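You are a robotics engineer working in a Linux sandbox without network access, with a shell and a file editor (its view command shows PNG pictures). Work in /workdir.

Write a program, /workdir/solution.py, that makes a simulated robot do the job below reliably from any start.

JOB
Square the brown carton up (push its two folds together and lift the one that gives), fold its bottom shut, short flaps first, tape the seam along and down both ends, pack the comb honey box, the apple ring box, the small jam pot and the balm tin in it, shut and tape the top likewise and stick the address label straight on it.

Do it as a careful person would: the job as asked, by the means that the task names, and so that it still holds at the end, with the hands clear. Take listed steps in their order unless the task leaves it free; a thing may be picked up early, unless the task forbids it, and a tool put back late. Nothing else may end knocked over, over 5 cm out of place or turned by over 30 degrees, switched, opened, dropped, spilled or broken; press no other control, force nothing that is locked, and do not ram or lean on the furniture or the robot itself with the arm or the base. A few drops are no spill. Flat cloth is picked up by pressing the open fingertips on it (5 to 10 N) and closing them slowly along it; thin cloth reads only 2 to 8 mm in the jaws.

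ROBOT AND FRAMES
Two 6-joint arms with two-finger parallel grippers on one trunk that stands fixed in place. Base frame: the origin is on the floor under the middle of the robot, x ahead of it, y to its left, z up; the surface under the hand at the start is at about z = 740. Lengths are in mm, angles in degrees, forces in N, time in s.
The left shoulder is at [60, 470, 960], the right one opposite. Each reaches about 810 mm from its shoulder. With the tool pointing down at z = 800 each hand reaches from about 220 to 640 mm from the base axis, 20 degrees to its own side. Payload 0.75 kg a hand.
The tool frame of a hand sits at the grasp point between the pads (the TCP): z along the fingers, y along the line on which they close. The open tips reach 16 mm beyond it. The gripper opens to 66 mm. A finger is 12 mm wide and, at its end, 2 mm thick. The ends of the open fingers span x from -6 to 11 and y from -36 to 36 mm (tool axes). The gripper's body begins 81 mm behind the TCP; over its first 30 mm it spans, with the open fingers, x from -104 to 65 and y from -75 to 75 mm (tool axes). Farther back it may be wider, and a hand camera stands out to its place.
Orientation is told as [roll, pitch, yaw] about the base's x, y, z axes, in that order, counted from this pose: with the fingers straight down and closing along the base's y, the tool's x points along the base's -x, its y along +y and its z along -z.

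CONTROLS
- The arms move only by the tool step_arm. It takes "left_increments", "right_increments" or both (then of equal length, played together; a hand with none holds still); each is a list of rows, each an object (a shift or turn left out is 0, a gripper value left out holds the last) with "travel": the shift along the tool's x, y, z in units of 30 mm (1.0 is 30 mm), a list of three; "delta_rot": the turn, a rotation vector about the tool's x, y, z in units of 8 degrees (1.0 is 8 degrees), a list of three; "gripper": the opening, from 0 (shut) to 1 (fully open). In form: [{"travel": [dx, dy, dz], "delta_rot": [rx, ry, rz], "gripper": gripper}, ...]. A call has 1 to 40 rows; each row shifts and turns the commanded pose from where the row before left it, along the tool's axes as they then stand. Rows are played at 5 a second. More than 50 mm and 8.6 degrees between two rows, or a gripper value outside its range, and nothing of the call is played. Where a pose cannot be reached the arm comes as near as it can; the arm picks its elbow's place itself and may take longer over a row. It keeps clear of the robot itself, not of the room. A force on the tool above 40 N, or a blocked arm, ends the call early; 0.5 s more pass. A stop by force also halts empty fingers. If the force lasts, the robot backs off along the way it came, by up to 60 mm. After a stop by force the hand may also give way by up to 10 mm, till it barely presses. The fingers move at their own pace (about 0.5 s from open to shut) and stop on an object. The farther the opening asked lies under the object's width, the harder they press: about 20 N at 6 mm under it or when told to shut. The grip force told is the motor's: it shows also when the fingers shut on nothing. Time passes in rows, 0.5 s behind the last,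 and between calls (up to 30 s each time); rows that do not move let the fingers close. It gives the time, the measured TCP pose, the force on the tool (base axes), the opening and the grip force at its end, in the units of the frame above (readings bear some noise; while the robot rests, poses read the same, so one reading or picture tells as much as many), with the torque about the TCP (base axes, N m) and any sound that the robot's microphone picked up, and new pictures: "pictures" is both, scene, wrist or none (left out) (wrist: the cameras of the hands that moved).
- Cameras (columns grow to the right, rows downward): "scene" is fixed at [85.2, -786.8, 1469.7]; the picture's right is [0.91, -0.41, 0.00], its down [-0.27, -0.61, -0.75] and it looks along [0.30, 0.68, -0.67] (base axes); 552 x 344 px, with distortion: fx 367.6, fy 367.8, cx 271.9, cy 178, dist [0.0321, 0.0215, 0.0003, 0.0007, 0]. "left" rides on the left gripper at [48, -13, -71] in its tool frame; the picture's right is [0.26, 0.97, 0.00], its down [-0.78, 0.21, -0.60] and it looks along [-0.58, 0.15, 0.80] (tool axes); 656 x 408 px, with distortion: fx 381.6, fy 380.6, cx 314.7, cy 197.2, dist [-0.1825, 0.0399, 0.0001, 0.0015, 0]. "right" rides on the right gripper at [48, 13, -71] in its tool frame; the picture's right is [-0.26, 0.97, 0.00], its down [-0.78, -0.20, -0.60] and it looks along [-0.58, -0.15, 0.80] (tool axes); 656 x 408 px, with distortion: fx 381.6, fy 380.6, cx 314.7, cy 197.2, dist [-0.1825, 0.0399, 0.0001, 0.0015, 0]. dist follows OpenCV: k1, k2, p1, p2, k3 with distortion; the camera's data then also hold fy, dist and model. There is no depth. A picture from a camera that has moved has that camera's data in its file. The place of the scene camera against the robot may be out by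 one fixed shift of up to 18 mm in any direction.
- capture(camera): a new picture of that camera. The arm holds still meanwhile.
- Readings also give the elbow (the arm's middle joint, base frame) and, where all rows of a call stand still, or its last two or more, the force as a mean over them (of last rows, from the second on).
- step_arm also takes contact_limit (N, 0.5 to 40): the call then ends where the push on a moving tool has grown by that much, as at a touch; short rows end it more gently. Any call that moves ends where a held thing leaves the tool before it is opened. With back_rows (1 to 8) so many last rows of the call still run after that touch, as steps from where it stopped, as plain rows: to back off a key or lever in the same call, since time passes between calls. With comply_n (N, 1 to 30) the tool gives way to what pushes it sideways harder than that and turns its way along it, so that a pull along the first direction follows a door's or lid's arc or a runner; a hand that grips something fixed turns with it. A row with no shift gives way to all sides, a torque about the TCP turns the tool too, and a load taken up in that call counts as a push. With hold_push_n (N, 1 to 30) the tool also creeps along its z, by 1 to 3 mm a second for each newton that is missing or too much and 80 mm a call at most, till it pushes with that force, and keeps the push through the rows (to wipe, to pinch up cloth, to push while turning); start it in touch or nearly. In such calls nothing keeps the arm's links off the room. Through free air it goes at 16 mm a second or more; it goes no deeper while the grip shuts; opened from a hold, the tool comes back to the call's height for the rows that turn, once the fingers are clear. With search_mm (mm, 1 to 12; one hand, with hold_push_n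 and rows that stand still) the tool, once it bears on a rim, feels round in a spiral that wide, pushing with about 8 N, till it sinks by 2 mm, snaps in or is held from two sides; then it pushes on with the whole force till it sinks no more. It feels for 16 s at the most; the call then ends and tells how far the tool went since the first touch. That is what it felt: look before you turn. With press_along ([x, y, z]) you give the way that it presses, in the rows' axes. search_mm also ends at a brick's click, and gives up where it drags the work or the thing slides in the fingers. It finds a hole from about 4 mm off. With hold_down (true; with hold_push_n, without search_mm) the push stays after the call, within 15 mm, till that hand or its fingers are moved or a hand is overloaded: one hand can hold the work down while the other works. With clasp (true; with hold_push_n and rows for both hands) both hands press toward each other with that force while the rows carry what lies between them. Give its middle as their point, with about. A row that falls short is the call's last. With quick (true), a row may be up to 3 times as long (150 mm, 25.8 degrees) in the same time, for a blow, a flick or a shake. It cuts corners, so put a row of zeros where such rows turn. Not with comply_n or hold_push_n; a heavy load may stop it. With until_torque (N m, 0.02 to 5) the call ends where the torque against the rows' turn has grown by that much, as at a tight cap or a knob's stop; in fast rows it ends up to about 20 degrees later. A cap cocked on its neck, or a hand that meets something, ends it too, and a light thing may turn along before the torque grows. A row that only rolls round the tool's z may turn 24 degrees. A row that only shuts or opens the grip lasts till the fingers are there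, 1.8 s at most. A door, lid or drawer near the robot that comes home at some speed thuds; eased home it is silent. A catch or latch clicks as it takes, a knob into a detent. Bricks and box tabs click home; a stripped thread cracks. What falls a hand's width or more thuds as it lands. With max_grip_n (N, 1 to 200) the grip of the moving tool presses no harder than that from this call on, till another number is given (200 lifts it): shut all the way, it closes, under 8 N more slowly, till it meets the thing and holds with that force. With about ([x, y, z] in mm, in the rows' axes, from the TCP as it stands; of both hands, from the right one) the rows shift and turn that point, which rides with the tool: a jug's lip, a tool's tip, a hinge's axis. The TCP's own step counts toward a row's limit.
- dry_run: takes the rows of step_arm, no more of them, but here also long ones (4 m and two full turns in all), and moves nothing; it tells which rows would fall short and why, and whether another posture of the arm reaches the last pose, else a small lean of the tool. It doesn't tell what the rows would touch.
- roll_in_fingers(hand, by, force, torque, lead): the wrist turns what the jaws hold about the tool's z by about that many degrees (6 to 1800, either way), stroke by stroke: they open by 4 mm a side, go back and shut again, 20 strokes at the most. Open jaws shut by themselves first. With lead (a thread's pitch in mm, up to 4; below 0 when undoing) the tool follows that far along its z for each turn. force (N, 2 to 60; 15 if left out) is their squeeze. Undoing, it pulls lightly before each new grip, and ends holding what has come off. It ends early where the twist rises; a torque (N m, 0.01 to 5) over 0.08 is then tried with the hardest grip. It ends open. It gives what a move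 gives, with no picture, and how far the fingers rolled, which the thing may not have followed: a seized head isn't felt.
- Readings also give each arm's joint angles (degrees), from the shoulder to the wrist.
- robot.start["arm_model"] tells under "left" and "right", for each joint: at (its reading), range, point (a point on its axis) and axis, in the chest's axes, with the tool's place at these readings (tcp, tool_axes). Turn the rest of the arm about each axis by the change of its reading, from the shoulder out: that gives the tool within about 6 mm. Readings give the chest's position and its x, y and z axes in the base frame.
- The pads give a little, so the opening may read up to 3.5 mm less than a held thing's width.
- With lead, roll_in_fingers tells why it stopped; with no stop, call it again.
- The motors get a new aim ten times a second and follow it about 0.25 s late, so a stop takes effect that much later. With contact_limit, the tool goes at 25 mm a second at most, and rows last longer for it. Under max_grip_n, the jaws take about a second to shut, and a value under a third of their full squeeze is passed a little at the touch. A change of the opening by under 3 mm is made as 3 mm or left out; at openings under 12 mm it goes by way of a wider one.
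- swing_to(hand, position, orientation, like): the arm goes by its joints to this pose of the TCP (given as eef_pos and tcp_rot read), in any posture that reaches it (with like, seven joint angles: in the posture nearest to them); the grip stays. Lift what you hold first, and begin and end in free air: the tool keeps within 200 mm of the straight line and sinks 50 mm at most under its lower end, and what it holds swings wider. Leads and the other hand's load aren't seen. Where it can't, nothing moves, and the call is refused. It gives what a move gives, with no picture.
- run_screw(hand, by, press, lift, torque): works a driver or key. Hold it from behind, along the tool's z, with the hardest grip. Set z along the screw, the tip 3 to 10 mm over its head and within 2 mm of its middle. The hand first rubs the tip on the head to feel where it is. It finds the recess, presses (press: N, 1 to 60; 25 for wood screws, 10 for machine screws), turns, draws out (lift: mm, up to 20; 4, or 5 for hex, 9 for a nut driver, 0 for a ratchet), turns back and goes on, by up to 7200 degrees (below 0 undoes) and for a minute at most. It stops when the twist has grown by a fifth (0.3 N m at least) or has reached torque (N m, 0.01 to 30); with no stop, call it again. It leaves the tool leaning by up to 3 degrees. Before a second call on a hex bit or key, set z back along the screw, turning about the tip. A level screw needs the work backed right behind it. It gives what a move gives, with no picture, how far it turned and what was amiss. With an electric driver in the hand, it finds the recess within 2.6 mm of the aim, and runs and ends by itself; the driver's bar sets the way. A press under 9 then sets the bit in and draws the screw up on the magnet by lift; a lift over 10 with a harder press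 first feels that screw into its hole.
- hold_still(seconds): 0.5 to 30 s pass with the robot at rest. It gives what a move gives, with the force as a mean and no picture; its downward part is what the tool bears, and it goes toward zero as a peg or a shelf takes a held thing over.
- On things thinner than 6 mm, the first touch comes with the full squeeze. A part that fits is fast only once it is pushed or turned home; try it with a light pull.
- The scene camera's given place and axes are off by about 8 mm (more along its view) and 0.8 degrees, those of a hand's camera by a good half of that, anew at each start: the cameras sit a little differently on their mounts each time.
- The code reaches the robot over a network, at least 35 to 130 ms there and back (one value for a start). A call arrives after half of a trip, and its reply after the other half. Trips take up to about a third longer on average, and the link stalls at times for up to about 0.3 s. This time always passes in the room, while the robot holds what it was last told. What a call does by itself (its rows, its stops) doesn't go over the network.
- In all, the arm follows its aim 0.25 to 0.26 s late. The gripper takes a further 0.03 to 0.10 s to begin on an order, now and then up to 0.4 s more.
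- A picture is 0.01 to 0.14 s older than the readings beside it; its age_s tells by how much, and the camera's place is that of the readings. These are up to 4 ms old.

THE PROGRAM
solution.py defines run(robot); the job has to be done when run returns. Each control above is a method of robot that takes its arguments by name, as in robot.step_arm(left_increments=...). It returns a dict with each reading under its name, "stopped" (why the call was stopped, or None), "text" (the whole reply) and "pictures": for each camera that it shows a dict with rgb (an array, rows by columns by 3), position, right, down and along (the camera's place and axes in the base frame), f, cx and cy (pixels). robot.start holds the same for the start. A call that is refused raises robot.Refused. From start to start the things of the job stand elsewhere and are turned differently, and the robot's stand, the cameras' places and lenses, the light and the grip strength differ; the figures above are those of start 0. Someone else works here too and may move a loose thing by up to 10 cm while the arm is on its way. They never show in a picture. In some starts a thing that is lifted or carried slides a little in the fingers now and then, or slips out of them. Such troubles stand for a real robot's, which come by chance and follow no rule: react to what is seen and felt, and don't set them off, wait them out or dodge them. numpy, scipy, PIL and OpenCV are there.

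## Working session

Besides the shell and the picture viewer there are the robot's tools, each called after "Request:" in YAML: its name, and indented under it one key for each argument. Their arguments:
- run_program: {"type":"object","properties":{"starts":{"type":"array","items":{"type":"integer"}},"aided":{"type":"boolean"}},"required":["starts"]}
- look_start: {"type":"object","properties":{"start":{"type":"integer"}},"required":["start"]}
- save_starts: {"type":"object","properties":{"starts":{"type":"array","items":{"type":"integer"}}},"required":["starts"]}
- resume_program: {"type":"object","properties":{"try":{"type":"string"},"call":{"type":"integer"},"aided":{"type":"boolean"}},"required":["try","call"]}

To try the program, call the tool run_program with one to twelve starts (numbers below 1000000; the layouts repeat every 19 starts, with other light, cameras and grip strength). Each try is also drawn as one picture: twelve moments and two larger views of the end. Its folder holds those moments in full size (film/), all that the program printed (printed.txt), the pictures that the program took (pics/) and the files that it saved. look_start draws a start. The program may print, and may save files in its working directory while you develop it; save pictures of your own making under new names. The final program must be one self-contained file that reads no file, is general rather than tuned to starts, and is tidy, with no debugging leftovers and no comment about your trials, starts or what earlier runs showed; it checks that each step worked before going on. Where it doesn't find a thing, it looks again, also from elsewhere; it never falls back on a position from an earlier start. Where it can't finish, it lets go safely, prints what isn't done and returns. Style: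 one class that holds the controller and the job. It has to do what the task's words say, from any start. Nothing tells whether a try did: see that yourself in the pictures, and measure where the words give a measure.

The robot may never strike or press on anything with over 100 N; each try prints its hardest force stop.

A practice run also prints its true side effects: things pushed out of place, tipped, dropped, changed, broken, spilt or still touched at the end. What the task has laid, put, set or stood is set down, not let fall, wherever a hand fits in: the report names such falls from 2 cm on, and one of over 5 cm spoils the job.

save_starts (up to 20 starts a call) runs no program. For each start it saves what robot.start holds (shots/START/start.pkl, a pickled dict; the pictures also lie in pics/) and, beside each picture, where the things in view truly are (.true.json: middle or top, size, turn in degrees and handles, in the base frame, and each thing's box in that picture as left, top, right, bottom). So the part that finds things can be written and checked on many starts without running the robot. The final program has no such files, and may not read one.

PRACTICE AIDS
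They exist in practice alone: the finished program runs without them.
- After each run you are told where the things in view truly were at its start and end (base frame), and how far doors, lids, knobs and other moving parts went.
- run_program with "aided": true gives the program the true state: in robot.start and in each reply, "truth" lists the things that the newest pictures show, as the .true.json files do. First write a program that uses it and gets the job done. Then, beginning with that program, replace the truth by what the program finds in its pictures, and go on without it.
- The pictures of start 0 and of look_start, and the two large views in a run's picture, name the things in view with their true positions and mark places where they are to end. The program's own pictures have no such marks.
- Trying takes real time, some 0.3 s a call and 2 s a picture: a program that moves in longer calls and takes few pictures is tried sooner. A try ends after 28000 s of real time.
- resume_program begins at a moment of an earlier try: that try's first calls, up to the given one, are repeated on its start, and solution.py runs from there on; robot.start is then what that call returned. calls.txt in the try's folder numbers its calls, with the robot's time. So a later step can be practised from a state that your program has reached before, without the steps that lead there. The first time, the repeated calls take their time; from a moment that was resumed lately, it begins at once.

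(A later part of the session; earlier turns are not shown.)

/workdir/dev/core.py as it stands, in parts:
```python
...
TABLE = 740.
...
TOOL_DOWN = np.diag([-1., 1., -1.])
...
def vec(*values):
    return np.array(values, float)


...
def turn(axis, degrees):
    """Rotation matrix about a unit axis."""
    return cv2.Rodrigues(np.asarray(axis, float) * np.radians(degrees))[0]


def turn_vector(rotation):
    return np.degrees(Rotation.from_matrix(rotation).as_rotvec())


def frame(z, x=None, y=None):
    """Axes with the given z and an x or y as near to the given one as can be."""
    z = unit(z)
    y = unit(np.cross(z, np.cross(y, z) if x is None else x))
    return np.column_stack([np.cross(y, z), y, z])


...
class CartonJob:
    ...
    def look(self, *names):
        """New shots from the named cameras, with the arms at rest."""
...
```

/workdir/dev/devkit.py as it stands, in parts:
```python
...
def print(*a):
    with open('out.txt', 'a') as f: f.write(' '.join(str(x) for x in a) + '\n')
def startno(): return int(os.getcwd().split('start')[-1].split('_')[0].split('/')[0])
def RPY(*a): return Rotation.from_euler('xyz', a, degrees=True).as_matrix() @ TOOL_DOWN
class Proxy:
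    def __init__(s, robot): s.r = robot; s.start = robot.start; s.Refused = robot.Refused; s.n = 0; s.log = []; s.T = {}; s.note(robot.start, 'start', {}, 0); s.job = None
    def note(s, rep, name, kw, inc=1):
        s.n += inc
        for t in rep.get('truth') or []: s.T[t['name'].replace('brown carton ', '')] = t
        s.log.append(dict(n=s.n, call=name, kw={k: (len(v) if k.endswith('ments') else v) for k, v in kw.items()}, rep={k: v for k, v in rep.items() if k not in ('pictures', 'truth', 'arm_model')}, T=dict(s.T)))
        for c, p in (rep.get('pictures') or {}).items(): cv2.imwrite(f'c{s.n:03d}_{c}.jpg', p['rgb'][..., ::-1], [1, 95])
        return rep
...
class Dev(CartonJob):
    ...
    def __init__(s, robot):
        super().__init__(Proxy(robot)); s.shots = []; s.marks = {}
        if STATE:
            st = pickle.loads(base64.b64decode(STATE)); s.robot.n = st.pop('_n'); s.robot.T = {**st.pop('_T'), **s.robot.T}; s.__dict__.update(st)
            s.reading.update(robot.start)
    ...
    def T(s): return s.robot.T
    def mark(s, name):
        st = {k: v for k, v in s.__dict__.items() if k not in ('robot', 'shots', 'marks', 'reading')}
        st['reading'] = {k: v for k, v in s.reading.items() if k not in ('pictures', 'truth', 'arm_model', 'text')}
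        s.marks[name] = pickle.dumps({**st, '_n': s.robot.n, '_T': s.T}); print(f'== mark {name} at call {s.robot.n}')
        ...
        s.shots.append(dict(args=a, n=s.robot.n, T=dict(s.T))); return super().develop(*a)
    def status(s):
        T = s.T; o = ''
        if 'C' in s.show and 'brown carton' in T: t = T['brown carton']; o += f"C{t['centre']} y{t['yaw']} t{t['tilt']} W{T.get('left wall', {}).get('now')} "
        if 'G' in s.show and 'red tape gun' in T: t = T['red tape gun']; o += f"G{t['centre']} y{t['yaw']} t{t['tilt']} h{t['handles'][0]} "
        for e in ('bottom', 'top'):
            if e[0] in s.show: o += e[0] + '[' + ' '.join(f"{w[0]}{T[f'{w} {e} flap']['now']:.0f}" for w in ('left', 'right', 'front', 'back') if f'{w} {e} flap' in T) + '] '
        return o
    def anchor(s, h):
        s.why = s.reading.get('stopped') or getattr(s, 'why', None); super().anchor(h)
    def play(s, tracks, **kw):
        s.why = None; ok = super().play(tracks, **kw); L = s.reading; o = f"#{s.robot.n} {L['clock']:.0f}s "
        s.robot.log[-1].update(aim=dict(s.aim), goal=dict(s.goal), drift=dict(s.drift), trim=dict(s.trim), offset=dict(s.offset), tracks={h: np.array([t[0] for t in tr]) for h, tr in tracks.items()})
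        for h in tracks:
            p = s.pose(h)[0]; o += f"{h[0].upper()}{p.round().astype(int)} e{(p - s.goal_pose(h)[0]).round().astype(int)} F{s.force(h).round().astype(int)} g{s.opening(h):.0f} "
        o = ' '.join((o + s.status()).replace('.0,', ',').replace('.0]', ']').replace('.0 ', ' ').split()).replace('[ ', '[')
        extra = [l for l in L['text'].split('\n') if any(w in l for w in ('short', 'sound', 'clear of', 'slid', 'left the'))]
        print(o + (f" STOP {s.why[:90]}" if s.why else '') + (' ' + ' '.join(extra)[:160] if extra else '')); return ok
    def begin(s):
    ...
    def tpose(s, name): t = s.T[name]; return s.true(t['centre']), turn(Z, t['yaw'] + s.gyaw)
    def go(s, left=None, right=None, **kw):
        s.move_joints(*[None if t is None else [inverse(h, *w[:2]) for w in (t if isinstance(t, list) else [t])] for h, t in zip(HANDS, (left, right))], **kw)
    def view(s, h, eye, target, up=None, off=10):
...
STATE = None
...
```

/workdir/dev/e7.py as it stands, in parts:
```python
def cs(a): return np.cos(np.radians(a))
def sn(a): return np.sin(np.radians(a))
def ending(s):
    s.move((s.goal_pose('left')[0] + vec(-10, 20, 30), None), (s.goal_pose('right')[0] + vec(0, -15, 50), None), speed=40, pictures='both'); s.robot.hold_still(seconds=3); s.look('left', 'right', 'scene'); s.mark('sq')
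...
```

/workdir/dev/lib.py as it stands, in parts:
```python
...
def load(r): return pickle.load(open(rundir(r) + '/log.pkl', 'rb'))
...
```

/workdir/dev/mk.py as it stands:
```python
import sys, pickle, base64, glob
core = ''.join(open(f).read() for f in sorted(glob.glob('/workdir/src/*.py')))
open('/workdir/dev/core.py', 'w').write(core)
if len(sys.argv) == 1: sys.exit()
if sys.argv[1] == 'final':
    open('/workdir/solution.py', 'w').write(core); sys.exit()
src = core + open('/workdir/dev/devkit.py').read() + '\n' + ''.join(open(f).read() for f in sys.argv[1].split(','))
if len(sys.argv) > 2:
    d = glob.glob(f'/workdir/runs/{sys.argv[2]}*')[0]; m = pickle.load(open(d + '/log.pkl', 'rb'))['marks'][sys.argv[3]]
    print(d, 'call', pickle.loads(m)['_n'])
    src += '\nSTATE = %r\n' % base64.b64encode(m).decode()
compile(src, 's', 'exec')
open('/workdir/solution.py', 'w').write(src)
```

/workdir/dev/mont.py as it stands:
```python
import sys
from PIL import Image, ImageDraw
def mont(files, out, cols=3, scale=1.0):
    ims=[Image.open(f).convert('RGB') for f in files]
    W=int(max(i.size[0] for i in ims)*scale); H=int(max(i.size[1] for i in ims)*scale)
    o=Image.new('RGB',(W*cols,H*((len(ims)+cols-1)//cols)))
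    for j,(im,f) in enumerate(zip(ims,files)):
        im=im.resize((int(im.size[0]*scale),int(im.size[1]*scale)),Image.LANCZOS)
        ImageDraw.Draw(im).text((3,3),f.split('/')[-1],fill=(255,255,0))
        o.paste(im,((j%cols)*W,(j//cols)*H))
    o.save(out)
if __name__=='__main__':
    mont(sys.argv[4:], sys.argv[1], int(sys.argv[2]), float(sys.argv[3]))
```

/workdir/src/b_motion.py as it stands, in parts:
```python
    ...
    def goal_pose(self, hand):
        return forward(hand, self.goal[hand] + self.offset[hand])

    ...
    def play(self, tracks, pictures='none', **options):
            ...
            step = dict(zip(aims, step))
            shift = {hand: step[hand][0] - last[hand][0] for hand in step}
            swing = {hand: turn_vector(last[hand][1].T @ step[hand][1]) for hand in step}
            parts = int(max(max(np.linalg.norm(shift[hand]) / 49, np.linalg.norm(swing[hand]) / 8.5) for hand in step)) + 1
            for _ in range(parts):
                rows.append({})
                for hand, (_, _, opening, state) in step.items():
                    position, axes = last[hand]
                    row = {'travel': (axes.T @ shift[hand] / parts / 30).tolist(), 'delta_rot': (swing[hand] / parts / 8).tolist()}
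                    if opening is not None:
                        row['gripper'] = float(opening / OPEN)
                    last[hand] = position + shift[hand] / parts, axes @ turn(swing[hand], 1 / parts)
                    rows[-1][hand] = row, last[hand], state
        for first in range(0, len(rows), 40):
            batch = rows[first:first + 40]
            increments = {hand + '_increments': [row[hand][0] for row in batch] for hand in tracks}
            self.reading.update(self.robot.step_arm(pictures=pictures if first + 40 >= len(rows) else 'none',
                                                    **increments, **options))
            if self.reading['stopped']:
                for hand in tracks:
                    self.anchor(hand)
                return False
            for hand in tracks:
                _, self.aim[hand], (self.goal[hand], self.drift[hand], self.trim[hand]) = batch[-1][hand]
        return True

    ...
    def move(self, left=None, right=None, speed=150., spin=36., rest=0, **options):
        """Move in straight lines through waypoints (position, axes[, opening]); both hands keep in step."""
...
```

```bash
cd /workdir/runs; for k in 24 5 100 43; do echo "--- $k"; sed -n '/mark seen/,$p' 011_start$k/out.txt | tail -n +4 | cut -c1-200; done
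```

```text
--- 24
#13 49s L[358 -4 776] e[0 0 -2] F[2 -2 -5] g50 R[361 -456 781] e[0 -1 -1] F[9 0 -5] g50 C[358, -145, 742] y-90 t0 W2
#14 50s L[358 -4 777] e[0 1 -1] F[-1 0 -5] g50 C[358, -145, 742] y-90 t0 W2
#15 51s R[361 -455 781] e[0 0 -1] F[8 0 -3] g50 C[358, -145, 742] y-90 t0 W2
#16 53s L[357 -5 755] e[-1 0 1] F[-7 9 6] g50 R[362 -455 759] e[0 0 0] F[3 -1 4] g50 C[358, -145, 742] y-90 t0 W2
#17 54s L[357 -5 755] e[-1 0 1] F[-7 10 9] g50 C[358, -145, 742] y-90 t0 W2
#18 55s L[360 -7 756] e[2 -2 1] F[0 0 10] g50 R[361 -455 758] e[-1 -1 -1] F[-6 0 4] g50 C[358, -145, 742] y-90 t0 W2
#19 56s L[360 -6 756] e[2 -2 1] F[-5 5 6] g50 R[363 -455 758] e[2 0 0] F[-1 0 -5] g50 C[358, -145, 742] y-90 t0 W2
#22 61s L[364 -13 755] e[0 1 0] F[-3 6 1] g50 R[363 -446 759] e[0 0 0] F[-5 -1 1] g50 C[358, -145, 742] y-90 t0 W2 STOP stopped in row 8 (left hand): the force on the tool passed its limit at 40 N (th
#23 62s L[364 -13 755] e[6 9 1] F[-2 17 17] g50 R[363 -445 769] e[1 -13 -2] F[3 -20 -5] g50 C[359, -144, 742] y-90 t0 W5.1
#24 64s L[365 -13 756] e[7 8 1] F[1 12 15] g50 R[362 -443 787] e[1 -12 -1] F[-2 -17 -5] g50 C[358, -144, 742] y-90 t0 W11.4
#25 66s L[365 -13 755] e[6 8 1] F[5 7 12] g50 R[363 -439 804] e[1 -11 -1] F[-2 -13 -5] g50 C[359, -144, 742] y-90 t0 W17.4
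#26 67s L[364 -12 755] e[6 7 1] F[5 3 4] g50 R[363 -433 821] e[2 -10 0] F[-2 -11 -4] g50 C[359, -145, 742] y-90 t0 W23.5
#27 69s L[364 -12 755] e[6 6 1] F[3 2 -2] g50 R[363 -422 843] e[2 -8 1] F[-2 -10 -2] g50 C[359, -145, 742] y-90 t0 W32
#28 71s L[364 -12 755] e[6 4 1] F[8 -5 -2] g50 R[363 -399 873] e[2 -5 1] F[0 -5 -4] g50 C[359, -145, 742] y-90 t0 W45.5
#29 73s L[363 -12 755] e[5 2 1] F[8 -8 -4] g50 R[362 -366 900] e[1 -3 0] F[0 -2 -5] g50 C[358, -146, 743] y-90 t0 W60.2
#30 76s L[363 -12 756] e[5 2 1] F[6 -6 -4] g50 R[361 -325 917] e[1 -3 1] F[-8 -5 0] g50 C[357, -147, 743] y-90 t1 W75.7
#31 78s L[366 -10 755] e[8 5 1] F[5 -2 -4] g50 R[362 -285 922] e[2 -7 0] F[-8 -9 -1] g50 C[360, -192, 744] y-91 t1 W105.7
#32 80s L[365 -10 755] e[7 5 1] F[4 -1 -4] g50 R[361 -255 920] e[1 -6 0] F[-8 -10 -2] g50 C[360, -239, 774] y-91 t1 W132.6
#33 82s L[349 5 784] e[1 0 0] F[7 -11 -4] g50 R[360 -264 969] e[0 0 0] F[0 0 -6] g50 C[390, -207, 742] y-84 t0 W132.6
#35 87s L[349 5 785] e[1 0 0] F[6 -8 -3] g50 R[361 -264 971] e[1 0 2] F[1 2 -4] g50 C[390, -207, 742] y-84 t0 W132.6
== mark sq at call 35
--- 5
#13 47s L[356 -6 774] e[-2 0 -6] F[8 -12 -4] g50 R[363 -455 780] e[1 1 0] F[3 0 4] g50 C[358, -145, 742] y-90 t0 W2
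#14 48s L[356 -6 777] e[-2 0 -2] F[4 -7 -5] g50 R[361 -457 779] e[0 -1 -1] F[7 -1 -3] g50 C[358, -145, 742] y-90 t0 W2
#15 50s L[358 -4 781] e[-1 1 2] F[8 -12 -3] g50 R[360 -456 779] e[-1 0 -1] F[4 0 -5] g50 C[358, -145, 742] y-90 t0 W2
#16 51s L[357 -4 755] e[-1 2 -1] F[-5 5 3] g50 R[363 -456 758] e[1 0 0] F[4 0 4] g50 C[358, -145, 742] y-90 t0 W2
#17 52s L[357 -4 756] e[-1 2 0] F[-7 12 5] g50 R[361 -456 757] e[0 0 0] F[-8 1 3] g50 C[358, -145, 742] y-90 t0 W2
#18 54s L[359 -6 756] e[1 0 0] F[-6 10 2] g50 C[358, -145, 742] y-90 t0 W2
#19 55s L[358 -7 756] e[0 -2 0] F[-4 7 2] g50 C[358, -145, 742] y-90 t0 W2
#20 57s L[368 -12 756] e[9 11 0] F[-8 27 11] g50 R[365 -444 757] e[4 -12 0] F[0 -17 2] g50 C[360, -142, 743] y-90 t0 W2
#21 58s L[368 -13 756] e[10 10 0] F[4 7 9] g50 R[364 -444 768] e[3 -11 -1] F[3 -15 -8] g50 C[360, -142, 745] y-90 t1 W2
#22 60s L[368 -12 756] e[10 10 0] F[5 3 4] g50 R[363 -442 787] e[2 -10 0] F[-2 -13 -6] g50 C[359, -142, 750] y-90 t4 W2
#23 62s L[368 -11 756] e[9 10 0] F[6 1 -1] g50 R[363 -440 804] e[2 -11 0] F[0 -14 -6] g50 C[359, -141, 755] y-90 t6 W2
#24 63s L[367 -10 756] e[9 11 0] F[10 -2 0] g50 R[362 -436 820] e[1 -12 -1] F[-1 -16 -4] g50 C[358, -139, 760] y-90 t9 W2
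#25 65s L[368 -9 756] e[9 10 0] F[8 -1 0] g50 R[362 -431 842] e[1 -16 0] F[-1 -20 -2] g50 C[358, -137, 766] y-90 t12 W2
#26 67s L[368 -6 755] e[10 12 -1] F[6 3 2] g50 R[364 -420 874] e[3 -25 2] F[-2 -28 1] g50 C[359, -132, 776] y-90 t16 W2
#29 70s L[368 -2 756] e[0 0 1] F[-2 4 0] g50 R[370 -407 903] e[0 0 0] F[-4 0 -1] g50 C[360, -134, 742] y-90 t0 W2 STOP stopped in row 8 (right hand): the force on the tool passed its limit at 40 N (th
#30 72s L[358 17 785] e[-1 -1 0] F[8 -10 -3] g50 R[370 -422 954] e[0 0 1] F[0 0 -7] g50 C[360, -134, 742] y-90 t0 W2
#32 77s L[358 18 786] e[-1 0 0] F[5 -10 -4] g50 R[371 -422 955] e[1 0 2] F[2 0 -6] g50 C[360, -134, 742] y-90 t0 W2
== mark sq at call 32
--- 100
#13 44s L[197 -170 834] e[0 -2 56] F[0 -2 6] g0 R[357 -462 784] e[-5 -1 10] F[4 -1 4] g50 C[358, -145, 742] y-90 t0 W2 b[l0 r-0 f0 b0] left hand out of reach, approached as far as the arm can: row 1 (
#14 45s L[197 -170 833] e[0 -2 55] F[1 -2 7] g0 R[356 -461 773] e[-6 0 -1] F[-2 0 4] g50 C[358, -145, 742] y-90 t0 W2 b[l0 r-0 f0 b0] left hand out of reach, approached as far as the arm can: row 1 (r
#15 46s L[197 -170 833] e[0 -2 55] F[0 -1 7] g0 R[359 -460 773] e[-3 1 -2] F[-7 3 4] g50 C[358, -145, 742] y-90 t0 W2 b[l0 r-0 f0 b0] left hand out of reach, approached as far as the arm can: row 1 (r
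#16 48s L[200 -173 832] e[0 -4 72] F[-2 10 6] g0 R[363 -462 765] e[1 -1 14] F[-10 2 26] g49 C[358, -145, 742] y-90 t0 W2 b[l0 r-0 f0 b0]
#17 48s L[201 -173 832] e[0 -5 73] F[-1 6 7] g0 C[358, -145, 742] y-90 t0 W2 b[l0 r-0 f0 b0] left hand out of reach, approached as far as the arm can: row 1 (row 1: the arm would meet the robot's body
#18 49s L[201 -173 832] e[0 -5 73] F[-1 3 7] g0 C[358, -145, 742] y-90 t0 W2 b[l0 r-0 f0 b0] left hand out of reach, approached as far as the arm can: row 1 (row 1: the arm would meet the robot's body
#19 50s L[201 -173 832] e[0 -5 73] F[-1 5 8] g0 C[358, -145, 742] y-90 t0 W2 b[l0 r-0 f0 b0] left hand out of reach, approached as far as the arm can: row 1 (row 1: the arm would meet the robot's body
#20 51s L[201 -173 831] e[0 -5 72] F[-1 4 8] g0 C[358, -145, 742] y-90 t0 W2 b[l0 r-0 f0 b0]
#21 53s L[219 -187 857] e[0 -19 98] F[0 18 1] g0 C[358, -145, 742] y-90 t0 W2 b[l0 r-0 f0 b0]
#22 55s L[221 -191 863] e[2 -22 118] F[-1 18 2] g0 C[358, -145, 742] y-90 t0 W2 b[l0 r-0 f0 b0]
#23 56s R[362 -449 764] e[0 -6 14] F[7 -6 8] g50 C[358, -145, 742] y-90 t0 W2 b[l0 r-0 f0 b0]
#24 58s R[359 -445 778] e[-3 -1 15] F[7 -2 -6] g50 C[358, -145, 742] y-90 t0 W2 b[l0 r-0 f0 b0]
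#25 59s R[361 -442 802] e[-1 0 22] F[4 -1 -6] g50 C[358, -145, 742] y-90 t0 W2 b[l0 r-0 f0 b0]
#26 61s R[359 -435 830] e[-2 1 27] F[0 0 -6] g50 C[358, -145, 742] y-90 t0 W2 b[l0 r-0 f0 b0]
#27 62s R[359 -424 863] e[-2 1 33] F[-1 0 -6] g50 C[358, -145, 742] y-90 t0 W2 b[l0 r-0 f0 b0]
#28 64s R[365 -398 906] e[3 1 42] F[0 -1 -6] g50 C[358, -145, 742] y-90 t0 W2 b[l0 r-0 f0 b0]
#29 66s R[363 -364 937] e[1 1 46] F[-1 1 -6] g50 C[358, -145, 742] y-90 t0 W2 b[l0 r-0 f0 b0]
#30 68s R[361 -325 958] e[0 1 50] F[-1 -1 -5] g50 C[358, -145, 742] y-90 t0 W2 b[l0 r-0 f0 b0]
#31 70s R[359 -282 964] e[-2 0 49] F[-7 -4 -2] g50 C[358, -145, 742] y-90 t0 W2 b[l0 r-0 f0 b0]
#32 72s R[357 -253 964] e[-3 0 51] F[-8 -5 -2] g50 C[358, -145, 742] y-90 t0 W2 b[l0 r-0 f0 b0]
#33 74s L[205 -218 997] e[-3 -69 222] F[0 8 0] g0 R[360 -267 1012] e[-1 1 49] F[0 1 -6] g50 C[358, -145, 742] y-90 t0 W2 b[l0 r-0 f0 b0] left hand out of reach, approached as far as the arm can: row 8
#35 79s L[204 -218 997] e[-4 -69 222] F[0 6 0] g0 R[361 -267 1014] e[0 1 51] F[1 2 -5] g50 C[358, -145, 742] y-90 t0 W2 b[l0 r-0 f0 b0]
== mark sq at call 35
--- 43
#13 46s R[357 -600 817] e[-1 0 0] F[3 -1 5] g50 C[361, -151, 742] y-90 t0 W2 G[392, -576, 769] y10 t0 h[303, -609, 769]
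#14 48s R[358 -600 762] e[0 0 0] F[3 -1 4] g50 C[361, -151, 742] y-90 t0 W2 G[392, -576, 769] y10 t0 h[303, -609, 769]
#15 50s R[358 -600 762] e[0 0 0] F[1 -2 6] g22 C[361, -152, 742] y-90 t0 W2 G[392, -576, 769] y10 t0 h[303, -609, 769]
#16 53s R[355 -600 888] e[-2 0 -4] F[0 1 -12] g22 C[361, -152, 742] y-90 t0 W2 G[390, -575, 893] y10 t2 h[301, -608, 897]
#17 55s R[356 -601 977] e[-2 0 -5] F[0 0 -11] g22 C[362, -152, 742] y-90 t0 W2 G[390, -575, 983] y9 t2 h[301, -608, 986]
#18 61s R[367 -373 1032] e[-1 1 -2] F[7 6 -4] g22 C[362, -153, 742] y-90 t0 W2 G[334, -398, 1009] y-157 t56 h[390, -358, 1075]
#19 62s L[360 -63 766] e[1 -8 12] F[-4 6 12] g50 C[362, -153, 742] y-90 t0 W2 G[334, -399, 1009] y-156 t56 h[390, -358, 1075]
   gun in tool [-41.8  17.7  -5.5] [52.3  0.  -7.4] model [-37.6  17.4  19.4] [ 33.4  -0.3 -34. ] ['red tape gun']
== mark gun at call 19
#20 64s R[367 -372 963] e[-1 2 0] F[0 1 1] g22 C[362, -153, 742] y-90 t0 W2 G[335, -398, 940] y-157 t56 h[390, -358, 1007]
#21 66s R[367 -372 941] e[-1 2 1] F[1 2 2] g22 C[362, -153, 742] y-90 t0 W2 G[335, -397, 918] y-157 t56 h[389, -357, 985]
   gun in tool [-41.5  17.2  -4.6] [51.8  0.2 -8. ] model [-37.6  17.4  19.4] [ 33.4  -0.3 -34. ] ['red tape gun']
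#22 69s R[366 -315 939] e[-2 -1 -2] F[-4 -8 -3] g22 C[362, -153, 742] y-90 t0 W2 G[333, -340, 916] y-157 t56 h[389, -300, 982]
#23 70s L[361 -64 766] e[2 -8 12] F[-2 5 12] g50 C[362, -153, 742] y-90 t0 W2 G[333, -339, 916] y-157 t56 h[389, -300, 983]
   gun in tool [-42.3  16.9  -5.2] [51.8  0.2 -7.4] model [-37.6  17.4  19.4] [ 33.4  -0.3 -34. ] ['red tape gun']
#24 73s R[364 -224 939] e[-3 0 -2] F[-3 -10 -4] g22 C[362, -153, 742] y-90 t0 W2 G[333, -250, 916] y-157 t56 h[388, -210, 982]
#25 74s L[360 -64 766] e[2 -8 12] F[-3 4 13] g50 C[362, -153, 742] y-90 t0 W2 G[333, -250, 916] y-157 t56 h[388, -209, 982]
   gun in tool [-41.6  17.6  -5. ] [51.8 -0.5 -7.8] model [-37.6  17.4  19.4] [ 33.4  -0.3 -34. ] ['red tape gun']
Traceback (most recent call last):
  File "solution.py", line 636, in run
    try: exp(s)
         ~~~^^^
  File "solution.py", line 700, in exp
    if k == 43: gun(s, 20, 8)
                ~~~^^^^^^^^^^
  File "solution.py", line 690, in gun
    s.move(None, at(c + u * 110 + Z * (25 - press), -30), spin=20); s.look('left', 'scene'); rep()
    ~~~~~~^^^^^^^^^^^^^^^^^^^^^^^^^^^^^^^^^^^^^^^^^^^^^^^^^^^^^^^^
  File "solution.py", line 229, in move
    raise RuntimeError(f'the {hand} arm cannot reach {here[hand][0].round()}')
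RuntimeError: the right arm cannot reach [ 368. -364.  902.]
```

```bash
cd /workdir/dev; ls ../runs/011_start43/*left.jpg | tail -8 | tr '\n' ' '; python3 mont.py ../v/m.png 3 0.7 $(ls ../runs/011_start43/*left.jpg | tail -6)
```

```text
../runs/011_start43/c006_left.jpg ../runs/011_start43/c007_left.jpg ../runs/011_start43/c008_left.jpg ../runs/011_start43/c009_left.jpg ../runs/011_start43/c010_left.jpg ../runs/011_start43/c019_left.jpg ../runs/011_start43/c023_left.jpg ../runs/011_start43/c025_left.jpg 
```

View /workdir/v/m.png

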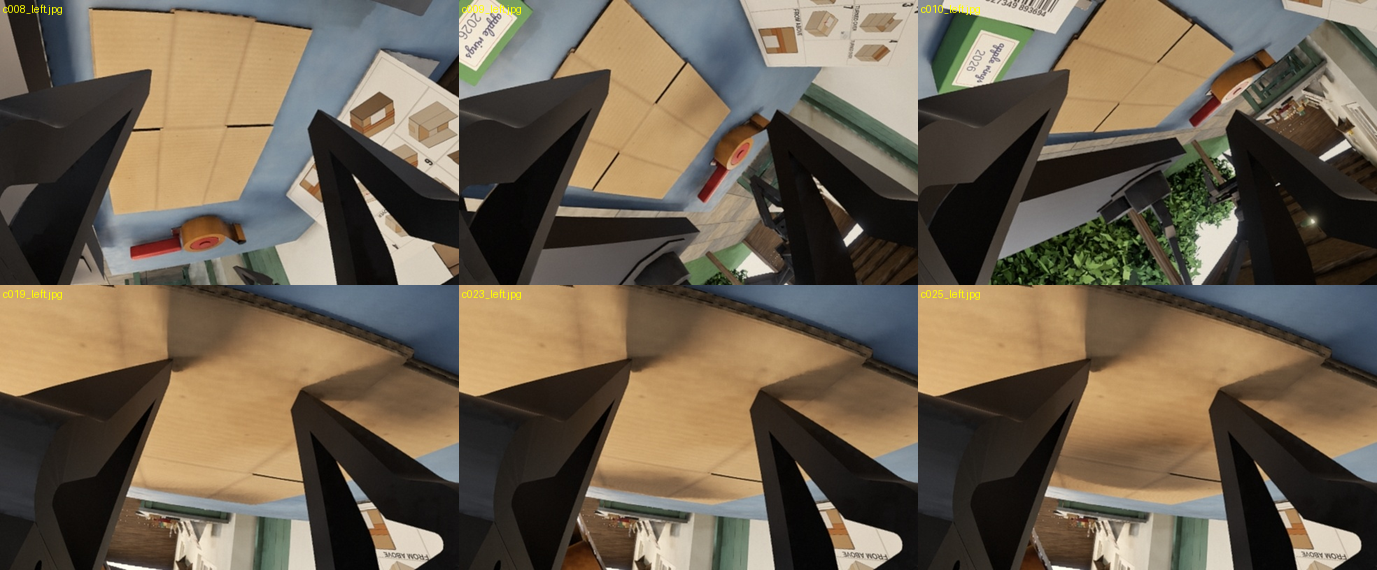

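```bash
cd /workdir/dev; python3 - <<'E'
from lib import *
D=load('011_start100')
for n in (12,13):
    L=D['log'][n]; t=L['rep']['text']; print(n,L['rep']['stopped'],[l for l in t.split('\n') if 'reach' in l][0][:700]); print([k for k in L['rep'] if not k.startswith(('left','right'))])
E
sed -n '19,25p' ../runs/011_start24/calls.txt
```

```text
12 None left hand out of reach, approached as far as the arm can: row 3 (row 3: the arm would meet the robot's body; short by 16.0 mm and 0.0 degrees)
['stopped', 'text', 'clock', 'chest position', 'chest axes']
13 None left hand out of reach, approached as far as the arm can: row 1 (row 1: the arm would meet the robot's body; short by 48.0 mm and 1.0 degrees)
['stopped', 'text', 'clock', 'chest position', 'chest axes']
19 56.4 s step_arm
20 58.8 s step_arm
21 59.7 s swing_to
22 60.6 s swing_to
23 62.2 s step_arm
24 63.8 s step_arm
25 65.6 s step_arm
```

```bash
cd /workdir/dev; python3 - <<'E'
s=open('mk.py').read()
i=s.index('if len(sys.argv) > 2'); j=s.index('compile(')
s=s[:i]+'''states = {}
for r, name in zip(sys.argv[2::2], sys.argv[3::2]):
    d = sorted(glob.glob(f'/workdir/runs/{r}'))[0]; m = pickle.load(open(d + '/log.pkl', 'rb'))['marks'][name]
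    print(d, 'call', pickle.loads(m)['_n']); states[int(d.split('start')[-1].split('_')[0])] = base64.b64encode(m).decode()
if states: src += '\\nSTATE = %r.get(startno())\\n' % states
'''+s[j:]
open('mk.py','w').write(s)
p='/workdir/src/b_motion.py'; s=open(p).read()
s=s.replace("            if self.reading['stopped']:\n                for hand","            if self.reading['stopped'] or 'out of reach' in self.reading['text']:\n                for hand")
open(p,'w').write(s)
s=open('devkit.py').read()
s=s.replace("s.why = s.reading.get('stopped') or getattr(s, 'why', None);","s.why = s.reading.get('stopped') or ' '.join(l[30:] for l in s.reading['text'].split('\\n') if 'out of reach' in l) or getattr(s, 'why', None);")
s=s.replace("s.why[:90]","s.why[:110]")
s=s.replace("W{T.get('left wall', {}).get('now')} \"","W{s.W()} \"")
s=s.replace("    def status(s):","""    def W(s):
        c = [(T['_n'], 180 - T['now'] if k == 'back wall' else T['now']) for k, T in s.T.items() if k.endswith(' wall')]; return round(max(c)[1], 1) if c else None
    def status(s):""")
s=s.replace("s.T[t['name'].replace('brown carton ', '')] = t","s.T[t['name'].replace('brown carton ', '')] = {**t, '_n': s.n}")
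s=s.replace("s.robot.T = {**st.pop('_T'), **s.robot.T};","s.robot.T = {**{k: {**t, '_n': -1} for k, t in st.pop('_T').items()}, **s.robot.T};")
s=s.replace("def RPY(","def cs(a): return np.cos(np.radians(a))\ndef sn(a): return np.sin(np.radians(a))\ndef RPY(")
open('devkit.py','w').write(s)
E
cat > e8.py <<'E'
def rows_to(s, h, p, R):
    p0, R0 = s.aim[h]; return {'travel': (R0.T @ (p - p0) / 30).tolist(), 'delta_rot': (turn_vector(R0.T @ R) / 8).tolist()}
def body(s):
    for x, y, R in [(x, -200, TOOL_DOWN) for x in (120, 180, 210, 240, 270)] + [(x, -200, TOOL_DOWN @ turn(Z, 90)) for x in (180, 210, 240)] + [(x, -300, turn(Y, -45) @ TOOL_DOWN) for x in (240, 280, 320)]:
        rows = [rows_to(s, 'right', vec(x, y, 1000), R)] + [{'travel': (R.T @ (-Z * 260) / 30).tolist()}]
        t = s.robot.dry_run(right_increments=rows)['text']; print(x, y, R[:, 2].round(1), R[:, 0].round(1), t[:170].replace('\n', '|'))
def overbend(s):
    s.show = 'Cb'; body(s); H = 'right'
    def geo():
        c, G = s.tpose('brown carton'); c[2] = TABLE; return c, G[:, 0], G[:, 1]
    def top(c, u, a, press, slide=0):
        R = frame(-Z, x=-u); return c + u * (170 * cs(a) + 60 + slide) + Z * (170 * sn(a) + 7.5 - press + 17), R, 60
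    s.move((s.goal_pose('left')[0] + vec(-30, 120, 200), None))
    for amax in (135, 155, 170):
        s.look('right', 'scene'); c, u, v = geo(); a0 = s.W(); s.move(None, top(c, u, a0, -40)); s.move(None, top(c, u, a0, 4), speed=50)
        angles = np.linspace(a0, amax, 8)[1:]
        s.move(None, [top(c, u, a, 8, max(0, a - 120) * 1.2) for a in angles], speed=50, pictures='both')
        s.move(None, [top(c, u, a, -4, (amax - 120) * 1.2) for a in np.linspace(amax, 80, 8)[1:]], speed=50); s.move(None, (s.goal_pose(H)[0] + Z * 60, None), pictures='both')
        s.robot.hold_still(seconds=5); s.look('right', 'scene'); s.mark(f'o{amax}')
def tape(s, lean=20, press=8):
    s.show = 'GC'; c = vec(*s.flat[:2], TABLE); u, v, _ = turn(Z, s.flat[2]).T
    Gt = turn(Y, 2) @ np.diag([-1., 1, -1]); rt = Gt @ (vec(141.5, -50.5, 0) - vec(-37, -17, -7))
    def at(roller, th, t=-u):
        back = Z * cs(th) + t * sn(th); Gw = frame(np.cross(Z, t), x=-back); R = Gw @ Gt.T; return roller - R @ rt, R
    def see(uu): s.view('left', c + u * (uu - 190) + v * 130 + Z * 150, c + u * uu + Z * 20); s.look('scene'); print([k for k in s.T if 'tape' in k])
    c = c + v * 60; z = Z * (25 - press)
    s.move((s.goal_pose('left')[0] + Z * 150, None)); s.go(None, at(c + u * 260 + Z * 70, lean)); see(250); s.mark('gun')
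    s.move(None, at(c + u * 260 + z, lean), speed=30); see(250)
    s.move(None, at(c + u * 200 + z, lean), speed=40); see(220)
    s.move(None, at(c + u * 100 + z, lean), speed=40); see(130)
    s.move(None, at(c + u * 100 + z, -25), spin=20); see(130)
    s.move(None, at(c + u * 100 + z + Z * 5, -55), spin=20); see(130)
    s.move(None, at(c + u * 80 + Z * 80, -20), speed=40); see(130)
def exp(s):
    overbend(s) if startno() == 24 else tape(s)
E
python3 mk.py e8.py 011_start24 sq 011_start43 gun
```

```text
/workdir/runs/011_start24 call 35
/workdir/runs/011_start43 call 19
```

Request:
resume_program:
  try: "011_start24"
  call: 35
  aided: true

```text
start 24: the program ran to its end; ended at 172 s after 37 calls; force stops 1, the hardest at 40 N; side effects: none; picture: runs/012_start24/film.png
truly, at the start (base frame, mm): brown carton middle [358.0, -145.0, 742.0], turned -90.0 degrees; comb honey box middle [253.0, 70.0, 755.0], turned -87.0 degrees; brown carton inside top [313.0, -145.0, 828.0], turned -90.0 degrees; apple ring box middle [380.0, 79.0, 758.0], turned 174.0 degrees; small jam pot middle [292.0, 238.0, 759.0], turned 8.0 degrees; balm tin middle [435.0, 207.0, 753.0], turned -171.0 degrees; address label middle [503.0, 100.0, 815.0], turned -90.0 degrees; label feeder middle [529.0, 100.0, 777.0], turned -90.0 degrees; brown carton left bottom flap middle [268.0, -110.0, 749.0], turned to 0.0 degrees (shut 90.0, open 0.0); brown carton left wall middle [358.0, -110.0, 749.0], turned to 2.0 degrees (shut 90.0, open 0.0); brown carton front bottom flap middle [264.0, -145.0, 742.0], turned to 0.0 degrees (shut 90.0, open 0.0); brown carton back bottom flap middle [264.0, -315.0, 752.0], turned to 0.0 degrees (shut 90.0, open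 0.0); brown carton back wall middle [358.0, -315.0, 752.0], turned to 178.0 degrees (shut 90.0, open 0.0); brown carton left top flap middle [448.0, -110.0, 749.0], turned to 0.0 degrees (shut 90.0, open 0.0); brown carton front top flap middle [452.0, -145.0, 742.0], turned to 0.0 degrees (shut 90.0, open 0.0); brown carton right bottom flap middle [268.0, -350.0, 745.0], turned to -0.0 degrees (shut 90.0, open 0.0)
truly, at the end (base frame, mm): comb honey box middle [253.0, 72.0, 755.0], turned -88.0 degrees; brown carton inside top [339.0, -85.0, 828.0], turned -88.0 degrees; apple ring box middle [380.0, 79.0, 758.0], turned 174.0 degrees; balm tin middle [435.0, 207.0, 753.0], turned -171.0 degrees; address label middle [503.0, 100.0, 815.0], turned -90.0 degrees; brown carton back wall middle [389.0, -248.0, 790.0], turned to 164.8 degrees (shut 90.0, open 0.0); brown carton right wall middle [390.0, -286.0, 764.0], turned to 15.2 degrees (shut 90.0, open 0.0); brown carton back top flap middle [483.0, -244.0, 790.0], turned to 0.2 degrees (shut 90.0, open 0.0); brown carton right top flap middle [480.0, -283.0, 764.0], turned to 0.0 degrees (shut 90.0, open 0.0); brown carton back bottom flap middle [295.0, -251.0, 790.0], turned to 0.1 degrees (shut 90.0, open 0.0); brown carton right bottom flap middle [300.0, -289.0, 764.0], turned to 0.0 degrees (shut 90.0, open 0.0); brown carton left bottom flap middle [292.0, -49.0, 768.0], turned to 0.2 degrees (shut 90.0, open 0.0); brown carton left wall middle [382.0, -45.0, 768.0], turned to 15.2 degrees (shut 90.0, open 0.0); label feeder middle [529.0, 100.0, 777.0], turned -90.0 degrees; red tape gun middle [392.0, -576.0, 769.0], turned 10.0 degrees; brown carton left top flap middle [472.0, -42.0, 768.0], turned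 to -0.0 degrees (shut 90.0, open 0.0)
truly, parts that move: brown carton left bottom flap turns from 90 (shut) to 0 (open) degrees: 0 at the start, 0 to 0.2 on the way, 0.2 at the end; brown carton left wall turns from 90 (shut) to 0 (open) degrees: 2 at the start, 2 to 132.6 on the way, 15.2 at the end; brown carton front bottom flap turns from 90 (shut) to 0 (open) degrees: 0 at the start, 0 to 0.6 on the way, 0.4 at the end; brown carton back bottom flap turns from 90 (shut) to 0 (open) degrees: 0 at the start, 0 to 0.1 on the way, 0.1 at the end; brown carton back wall turns from 90 (shut) to 0 (open) degrees: 178 at the start, 47.4 to 178 on the way, 164.8 at the end; brown carton left top flap turns from 90 (shut) to 0 (open) degrees: 0 at the start, 0 to 0 on the way, -0 at the end; brown carton front top flap turns from 90 (shut) to 0 (open) degrees: 0 at the start, 0 to 1.1 on the way, 0.6 at the end; brown carton right bottom flap turns from 90 (shut) to 0 (open) degrees: -0 at the start, -0 to -0 on the way, 0 at the end
```

Request:
resume_program:
  try: "011_start43"
  call: 19
  aided: true

```text
start 43: the program crashed; ended at 62 s after 0 calls; force stops 0; side effects: parcel left is still touched; parcel gun is still touched; picture: runs/013_start43/film.png
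truly, at the start (base frame, mm): brown carton middle [358.0, -145.0, 742.0], turned -90.0 degrees; comb honey box middle [253.0, 70.0, 755.0], turned -87.0 degrees; brown carton inside top [313.0, -145.0, 828.0], turned -90.0 degrees; apple ring box middle [380.0, 79.0, 758.0], turned 174.0 degrees; small jam pot middle [292.0, 238.0, 759.0], turned 8.0 degrees; balm tin middle [435.0, 207.0, 753.0], turned -171.0 degrees; address label middle [503.0, 100.0, 815.0], turned -90.0 degrees; label feeder middle [529.0, 100.0, 777.0], turned -90.0 degrees; brown carton left wall middle [358.0, -110.0, 749.0], turned to 2.0 degrees (shut 90.0, open 0.0); brown carton left bottom flap middle [268.0, -110.0, 749.0], turned to 0.0 degrees (shut 90.0, open 0.0); brown carton front bottom flap middle [264.0, -145.0, 742.0], turned to 0.0 degrees (shut 90.0, open 0.0); brown carton left top flap middle [448.0, -110.0, 749.0], turned to 0.0 degrees (shut 90.0, open 0.0); brown carton front top flap middle [452.0, -145.0, 742.0], turned to 0.0 degrees (shut 90.0, open 0.0); brown carton back wall middle [358.0, -315.0, 752.0], turned to 178.0 degrees (shut 90.0, open 0.0); brown carton back bottom flap middle [264.0, -315.0, 752.0], turned to 0.0 degrees (shut 90.0, open 0.0); brown carton back top flap middle [452.0, -315.0, 752.0], turned to 0.0 degrees (shut 90.0, open 0.0)
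truly, at the end (base frame, mm): brown carton middle [362.0, -153.0, 742.0], turned -90.0 degrees; comb honey box middle [253.0, 70.0, 755.0], turned -87.0 degrees; brown carton inside top [317.0, -153.0, 828.0], turned -90.0 degrees; apple ring box middle [380.0, 79.0, 758.0], turned 174.0 degrees; small jam pot middle [292.0, 238.0, 759.0], turned 8.0 degrees; balm tin middle [435.0, 207.0, 753.0], turned -171.0 degrees; address label middle [503.0, 100.0, 815.0], turned -90.0 degrees; brown carton left wall middle [362.0, -118.0, 749.0], turned to 2.0 degrees (shut 90.0, open 0.0); red tape gun middle [334.0, -399.0, 1009.0], turned -156.0 degrees; brown carton left bottom flap middle [272.0, -117.0, 749.0], turned to 0.0 degrees (shut 90.0, open 0.0); brown carton left top flap middle [452.0, -118.0, 749.0], turned to 0.0 degrees (shut 90.0, open 0.0); brown carton front bottom flap middle [268.0, -152.0, 742.0], turned to 0.0 degrees (shut 90.0, open 0.0); brown carton front top flap middle [456.0, -153.0, 742.0], turned to 0.0 degrees (shut 90.0, open 0.0); label feeder middle [529.0, 100.0, 777.0], turned -90.0 degrees; brown carton back wall middle [361.0, -323.0, 752.0], turned to 178.0 degrees (shut 90.0, open 0.0); brown carton back bottom flap middle [267.0, -322.0, 752.0], turned to 0.0 degrees (shut 90.0, open 0.0)
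truly, parts that move: brown carton left wall turns from 90 (shut) to 0 (open) degrees: 2 at the start, 2 to 2 on the way, 2 at the end; brown carton left bottom flap turns from 90 (shut) to 0 (open) degrees: 0 at the start, 0 to 0 on the way, 0 at the end; brown carton front bottom flap turns from 90 (shut) to 0 (open) degrees: 0 at the start, 0 to 0 on the way, 0 at the end; brown carton left top flap turns from 90 (shut) to 0 (open) degrees: 0 at the start, 0 to 0 on the way, 0 at the end; brown carton front top flap turns from 90 (shut) to 0 (open) degrees: 0 at the start, 0 to 0 on the way, 0 at the end; brown carton back wall turns from 90 (shut) to 0 (open) degrees: 178 at the start, 178 to 178 on the way, 178 at the end; brown carton back bottom flap turns from 90 (shut) to 0 (open) degrees: 0 at the start, 0 to 0 on the way, 0 at the end; brown carton back top flap turns from 90 (shut) to 0 (open) degrees: 0 at the start, 0 to 0 on the way, 0 at the end
Traceback (most recent call last):
  File "solution.py", line 639, in run
    s = Dev(robot)
  File "solution.py", line 587, in __init__
    super().__init__(Proxy(robot)); s.shots = []; s.marks = {}
    ~~~~~~~~~~~~~~~~^^^^^^^^^^^^^^
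  File "solution.py", line 111, in __init__
    picture = robot.start['pictures'][hand]
              ~~~~~~~~~~~~~~~~~~~~~~~^^^^^^
KeyError: 'right'
```

```bash
cd /workdir/dev; cut -c1-210 ../runs/012_start24/out.txt | sed 's/b\[.*\]//' | head -32; python3 - <<'E'
s=open('devkit.py').read()
s=s.replace("        super().__init__(Proxy(robot)); s.shots = []; s.marks = {}\n        if STATE:\n","        s.shots = []; s.marks = {}\n        if not STATE: super().__init__(Proxy(robot))\n        else:\n            s.robot = Proxy(robot)\n")
open('devkit.py','w').write(s)
E
python3 mk.py e8.py 011_start24 sq 011_start43 gun
```

```text
120 -200 [ 0.  0. -1.] [-1.  0.  0.] right hand would fall short: row 2 (row 2: the arm would meet the robot's body; short by 113.0 mm and 0.0 degrees; no clear posture reaches the last pose from here)
180 -200 [ 0.  0. -1.] [-1.  0.  0.] right hand would fall short: row 2 (row 2: the arm would meet the robot's body; short by 113.0 mm and 0.0 degrees; no clear posture reaches the last pose from here)
210 -200 [ 0.  0. -1.] [-1.  0.  0.] right hand would fall short: row 2 (row 2: the arm would meet the robot's body; short by 26.0 mm and 0.0 degrees; no clear posture reaches the last pose from here; it doe
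240 -200 [ 0.  0. -1.] [-1.  0.  0.] right hand would fall short: row 2 (row 2: the arm would meet the robot's body; short by 14.0 mm and 0.0 degrees; no clear posture reaches the last pose from here; it doe
270 -200 [ 0.  0. -1.] [-1.  0.  0.] every row is in reach
180 -200 [ 0.  0. -1.] [-0.  1.  0.] right hand would fall short: row 2 (row 2: the arm would meet the robot's body; short by 114.0 mm and 0.0 degrees; no clear posture reaches the last pose from here)
210 -200 [ 0.  0. -1.] [-0.  1.  0.] right hand would fall short: row 2 (row 2: the arm would meet the robot's body; short by 99.0 mm and 0.0 degrees; no clear posture reaches the last pose from here; it doe
240 -200 [ 0.  0. -1.] [-0.  1.  0.] right hand would fall short: row 2 (row 2: the arm would meet the robot's body; short by 25.0 mm and 0.0 degrees; no clear posture reaches the last pose from here; it doe
240 -300 [ 0.7  0.  -0.7] [-0.7  0.  -0.7] right hand would fall short: row 2 (row 2: the arm would meet the robot's body; short by 87.0 mm and 0.0 degrees; no clear posture reaches the last pose from here)
280 -300 [ 0.7  0.  -0.7] [-0.7  0.  -0.7] right hand would fall short: row 2 (row 2: the arm would meet the robot's body; short by 83.0 mm and 0.0 degrees; no clear posture reaches the last pose from here; it 
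320 -300 [ 0.7  0.  -0.7] [-0.7  0.  -0.7] right hand would fall short: row 2 (row 2: joint 6 at its end (1 is at the shoulder); short by 17.0 mm and 0.0 degrees; another posture of the arm reaches the last pos
#47 91s L[319 125 985] e[0 -1 0] F[6 -8 0] g50 C[390, -207, 742] y-84 t0 W65.4 
#48 92s R[362 -264 973] e[1 0 3] F[3 2 -3] g50 C[390, -207, 742] y-84 t0 W65.4 
#49 93s R[406 -338 960] e[-1 0 1] F[-10 -3 -3] g60 C[390, -207, 742] y-84 t0 W65.4 
#50 95s R[408 -339 918] e[2 -2 3] F[1 0 7] g60 C[390, -207, 742] y-84 t0 W65.1 
#51 100s R[388 -167 876] e[1 -1 0] F[-8 -8 1] g60 C[390, -207, 742] y-84 t0 W41.4 
#52 106s R[406 -315 935] e[2 0 0] F[11 5 1] g60 C[390, -207, 742] y-84 t0 W41.3 
#53 107s R[405 -316 995] e[1 -2 -1] F[-1 -1 -6] g60 C[390, -207, 742] y-84 t0 W41.3 
#55 114s R[406 -315 998] e[2 -1 2] F[2 1 -3] g60 C[390, -207, 742] y-84 t0 W41.3 
== mark o135 at call 55
#56 115s R[406 -315 998] e[2 -1 2] F[2 0 -3] g60 C[390, -207, 742] y-84 t0 W41.3 
#57 117s R[415 -394 917] e[2 0 0] F[2 1 4] g60 C[390, -207, 742] y-84 t0 W41.3 
#58 119s R[415 -395 873] e[2 -1 0] F[1 0 5] g60 C[390, -207, 742] y-84 t0 W41.3 
#59 126s R[387 -156 827] e[1 0 -1] F[0 -1 3] g60 C[390, -207, 742] y-84 t0 W21.6 
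#60 133s R[408 -338 935] e[2 0 -1] F[11 5 1] g60 C[390, -207, 742] y-84 t0 W26.1 
#61 135s R[407 -339 994] e[1 -1 -2] F[-1 -1 -5] g60 C[390, -207, 742] y-84 t0 W26.1 
#63 141s R[408 -339 997] e[1 -1 1] F[4 2 -3] g60 C[390, -207, 742] y-84 t0 W26.1 
== mark o155 at call 63
#64 142s R[408 -339 997] e[1 -1 1] F[4 2 -2] g60 C[390, -207, 742] y-84 t0 W26.1 
#65 144s R[417 -419 880] e[2 -1 0] F[1 0 5] g60 C[390, -207, 742] y-84 t0 W26.1 
#66 146s R[417 -420 834] e[2 -1 -1] F[0 0 5] g60 C[390, -207, 742] y-84 t0 W26.1 
#68 157s R[388 -160 785] e[1 1 -1] F[2 2 3] g60 C[390, -207, 742] y-84 t0 W7.1 
/workdir/runs/011_start24 call 35
/workdir/runs/011_start43 call 19
```

Request:
resume_program:
  try: "011_start43"
  call: 19
  aided: true

```text
start 43: the program ran to its end; ended at 88 s after 15 calls; force stops 0; side effects: parcel gun is still touched; picture: runs/014_start43/film.png
truly, at the start (base frame, mm): brown carton middle [358.0, -145.0, 742.0], turned -90.0 degrees; comb honey box middle [253.0, 70.0, 755.0], turned -87.0 degrees; brown carton inside top [313.0, -145.0, 828.0], turned -90.0 degrees; apple ring box middle [380.0, 79.0, 758.0], turned 174.0 degrees; small jam pot middle [292.0, 238.0, 759.0], turned 8.0 degrees; balm tin middle [435.0, 207.0, 753.0], turned -171.0 degrees; address label middle [503.0, 100.0, 815.0], turned -90.0 degrees; label feeder middle [529.0, 100.0, 777.0], turned -90.0 degrees; brown carton left wall middle [358.0, -110.0, 749.0], turned to 2.0 degrees (shut 90.0, open 0.0); brown carton left bottom flap middle [268.0, -110.0, 749.0], turned to 0.0 degrees (shut 90.0, open 0.0); brown carton front bottom flap middle [264.0, -145.0, 742.0], turned to 0.0 degrees (shut 90.0, open 0.0); brown carton left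 top flap middle [448.0, -110.0, 749.0], turned to 0.0 degrees (shut 90.0, open 0.0); brown carton front top flap middle [452.0, -145.0, 742.0], turned to 0.0 degrees (shut 90.0, open 0.0); brown carton back wall middle [358.0, -315.0, 752.0], turned to 178.0 degrees (shut 90.0, open 0.0); brown carton back bottom flap middle [264.0, -315.0, 752.0], turned to 0.0 degrees (shut 90.0, open 0.0); brown carton back top flap middle [452.0, -315.0, 752.0], turned to 0.0 degrees (shut 90.0, open 0.0)
truly, at the end (base frame, mm): brown carton middle [361.0, -151.0, 742.0], turned -90.0 degrees; comb honey box middle [253.0, 70.0, 755.0], turned -87.0 degrees; brown carton inside top [317.0, -150.0, 828.0], turned -90.0 degrees; apple ring box middle [380.0, 79.0, 758.0], turned 174.0 degrees; small jam pot middle [292.0, 238.0, 759.0], turned 8.0 degrees; balm tin middle [435.0, 207.0, 753.0], turned -171.0 degrees; address label middle [503.0, 100.0, 815.0], turned -90.0 degrees; red tape gun middle [417.0, -319.0, 926.0], turned 99.0 degrees; brown carton left wall middle [361.0, -115.0, 749.0], turned to 2.0 degrees (shut 90.0, open 0.0); brown carton left bottom flap middle [271.0, -115.0, 749.0], turned to 0.0 degrees (shut 90.0, open 0.0); brown carton left top flap middle [451.0, -116.0, 749.0], turned to 0.0 degrees (shut 90.0, open 0.0); brown carton front bottom flap middle [267.0, -150.0, 742.0], turned to 0.0 degrees (shut 90.0, open 0.0); brown carton front top flap middle [455.0, -151.0, 742.0], turned to 0.0 degrees (shut 90.0, open 0.0); brown carton back top flap middle [455.0, -321.0, 751.0], turned to 0.4 degrees (shut 90.0, open 0.0); brown carton back wall middle [361.0, -320.0, 752.0], turned to 178.0 degrees (shut 90.0, open 0.0); brown carton right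 top flap middle [451.0, -356.0, 745.0], turned to 0.0 degrees (shut 90.0, open 0.0)
truly, parts that move: brown carton left wall turns from 90 (shut) to 0 (open) degrees: 2 at the start, 2 to 2 on the way, 2 at the end; brown carton left bottom flap turns from 90 (shut) to 0 (open) degrees: 0 at the start, 0 to 0 on the way, 0 at the end; brown carton front bottom flap turns from 90 (shut) to 0 (open) degrees: 0 at the start, 0 to 0 on the way, 0 at the end; brown carton left top flap turns from 90 (shut) to 0 (open) degrees: 0 at the start, 0 to 0 on the way, 0 at the end; brown carton front top flap turns from 90 (shut) to 0 (open) degrees: 0 at the start, 0 to 0 on the way, 0 at the end; brown carton back wall turns from 90 (shut) to 0 (open) degrees: 178 at the start, 178 to 178 on the way, 178 at the end; brown carton back bottom flap turns from 90 (shut) to 0 (open) degrees: 0 at the start, 0 to 0 on the way, 0 at the end; brown carton back top flap turns from 90 (shut) to 0 (open) degrees: 0 at the start, 0 to 0.5 on the way, 0.4 at the end
```

```bash
cd /workdir/dev; grep -v '^#.* L\[' ../runs/014_start43/out.txt | cut -c1-200 | sed 's/C\[.*W[0-9.]* //' | tail -22;  python3 mont.py ../v/m.png 3 0.7 $(ls ../runs/014_start43/*left.jpg | tail -6)
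```

```text
#21 66s R[428 -376 988] e[0 0 -1] F[2 2 3] g22 G[419, -406, 955] y-92 t89 h[420, -359, 1037]
no view
['red tape gun']
== mark gun at call 22
#23 70s R[428 -374 943] e[0 1 7] F[-6 -1 12] g22 G[420, -404, 911] y-90 t90 h[419, -356, 993]
no view
['red tape gun']
#25 72s R[429 -316 943] e[2 -1 7] F[-3 -7 9] g22 G[420, -348, 912] y-92 t89 h[422, -296, 992]
no view
['red tape gun']
#27 76s R[428 -213 946] e[2 2 10] F[-2 -7 12] g22 G[420, -245, 915] y-92 t89 h[421, -193, 995]
no view
['red tape gun']
#29 80s R[430 -348 909] e[2 3 4] F[2 3 4] g22 G[420, -343, 865] y95 t89 h[424, -373, 955]
no view
['red tape gun']
#31 83s R[436 -416 863] e[8 -5 26] F[-6 -6 34] g22 G[424, -388, 830] y96 t89 h[431, -462, 889]
no view
['red tape gun']
#33 88s R[427 -318 970] e[0 0 -6] F[0 -2 -13] g22 G[417, -319, 926] y99 t88 h[422, -336, 1019]
no view
['red tape gun']
```

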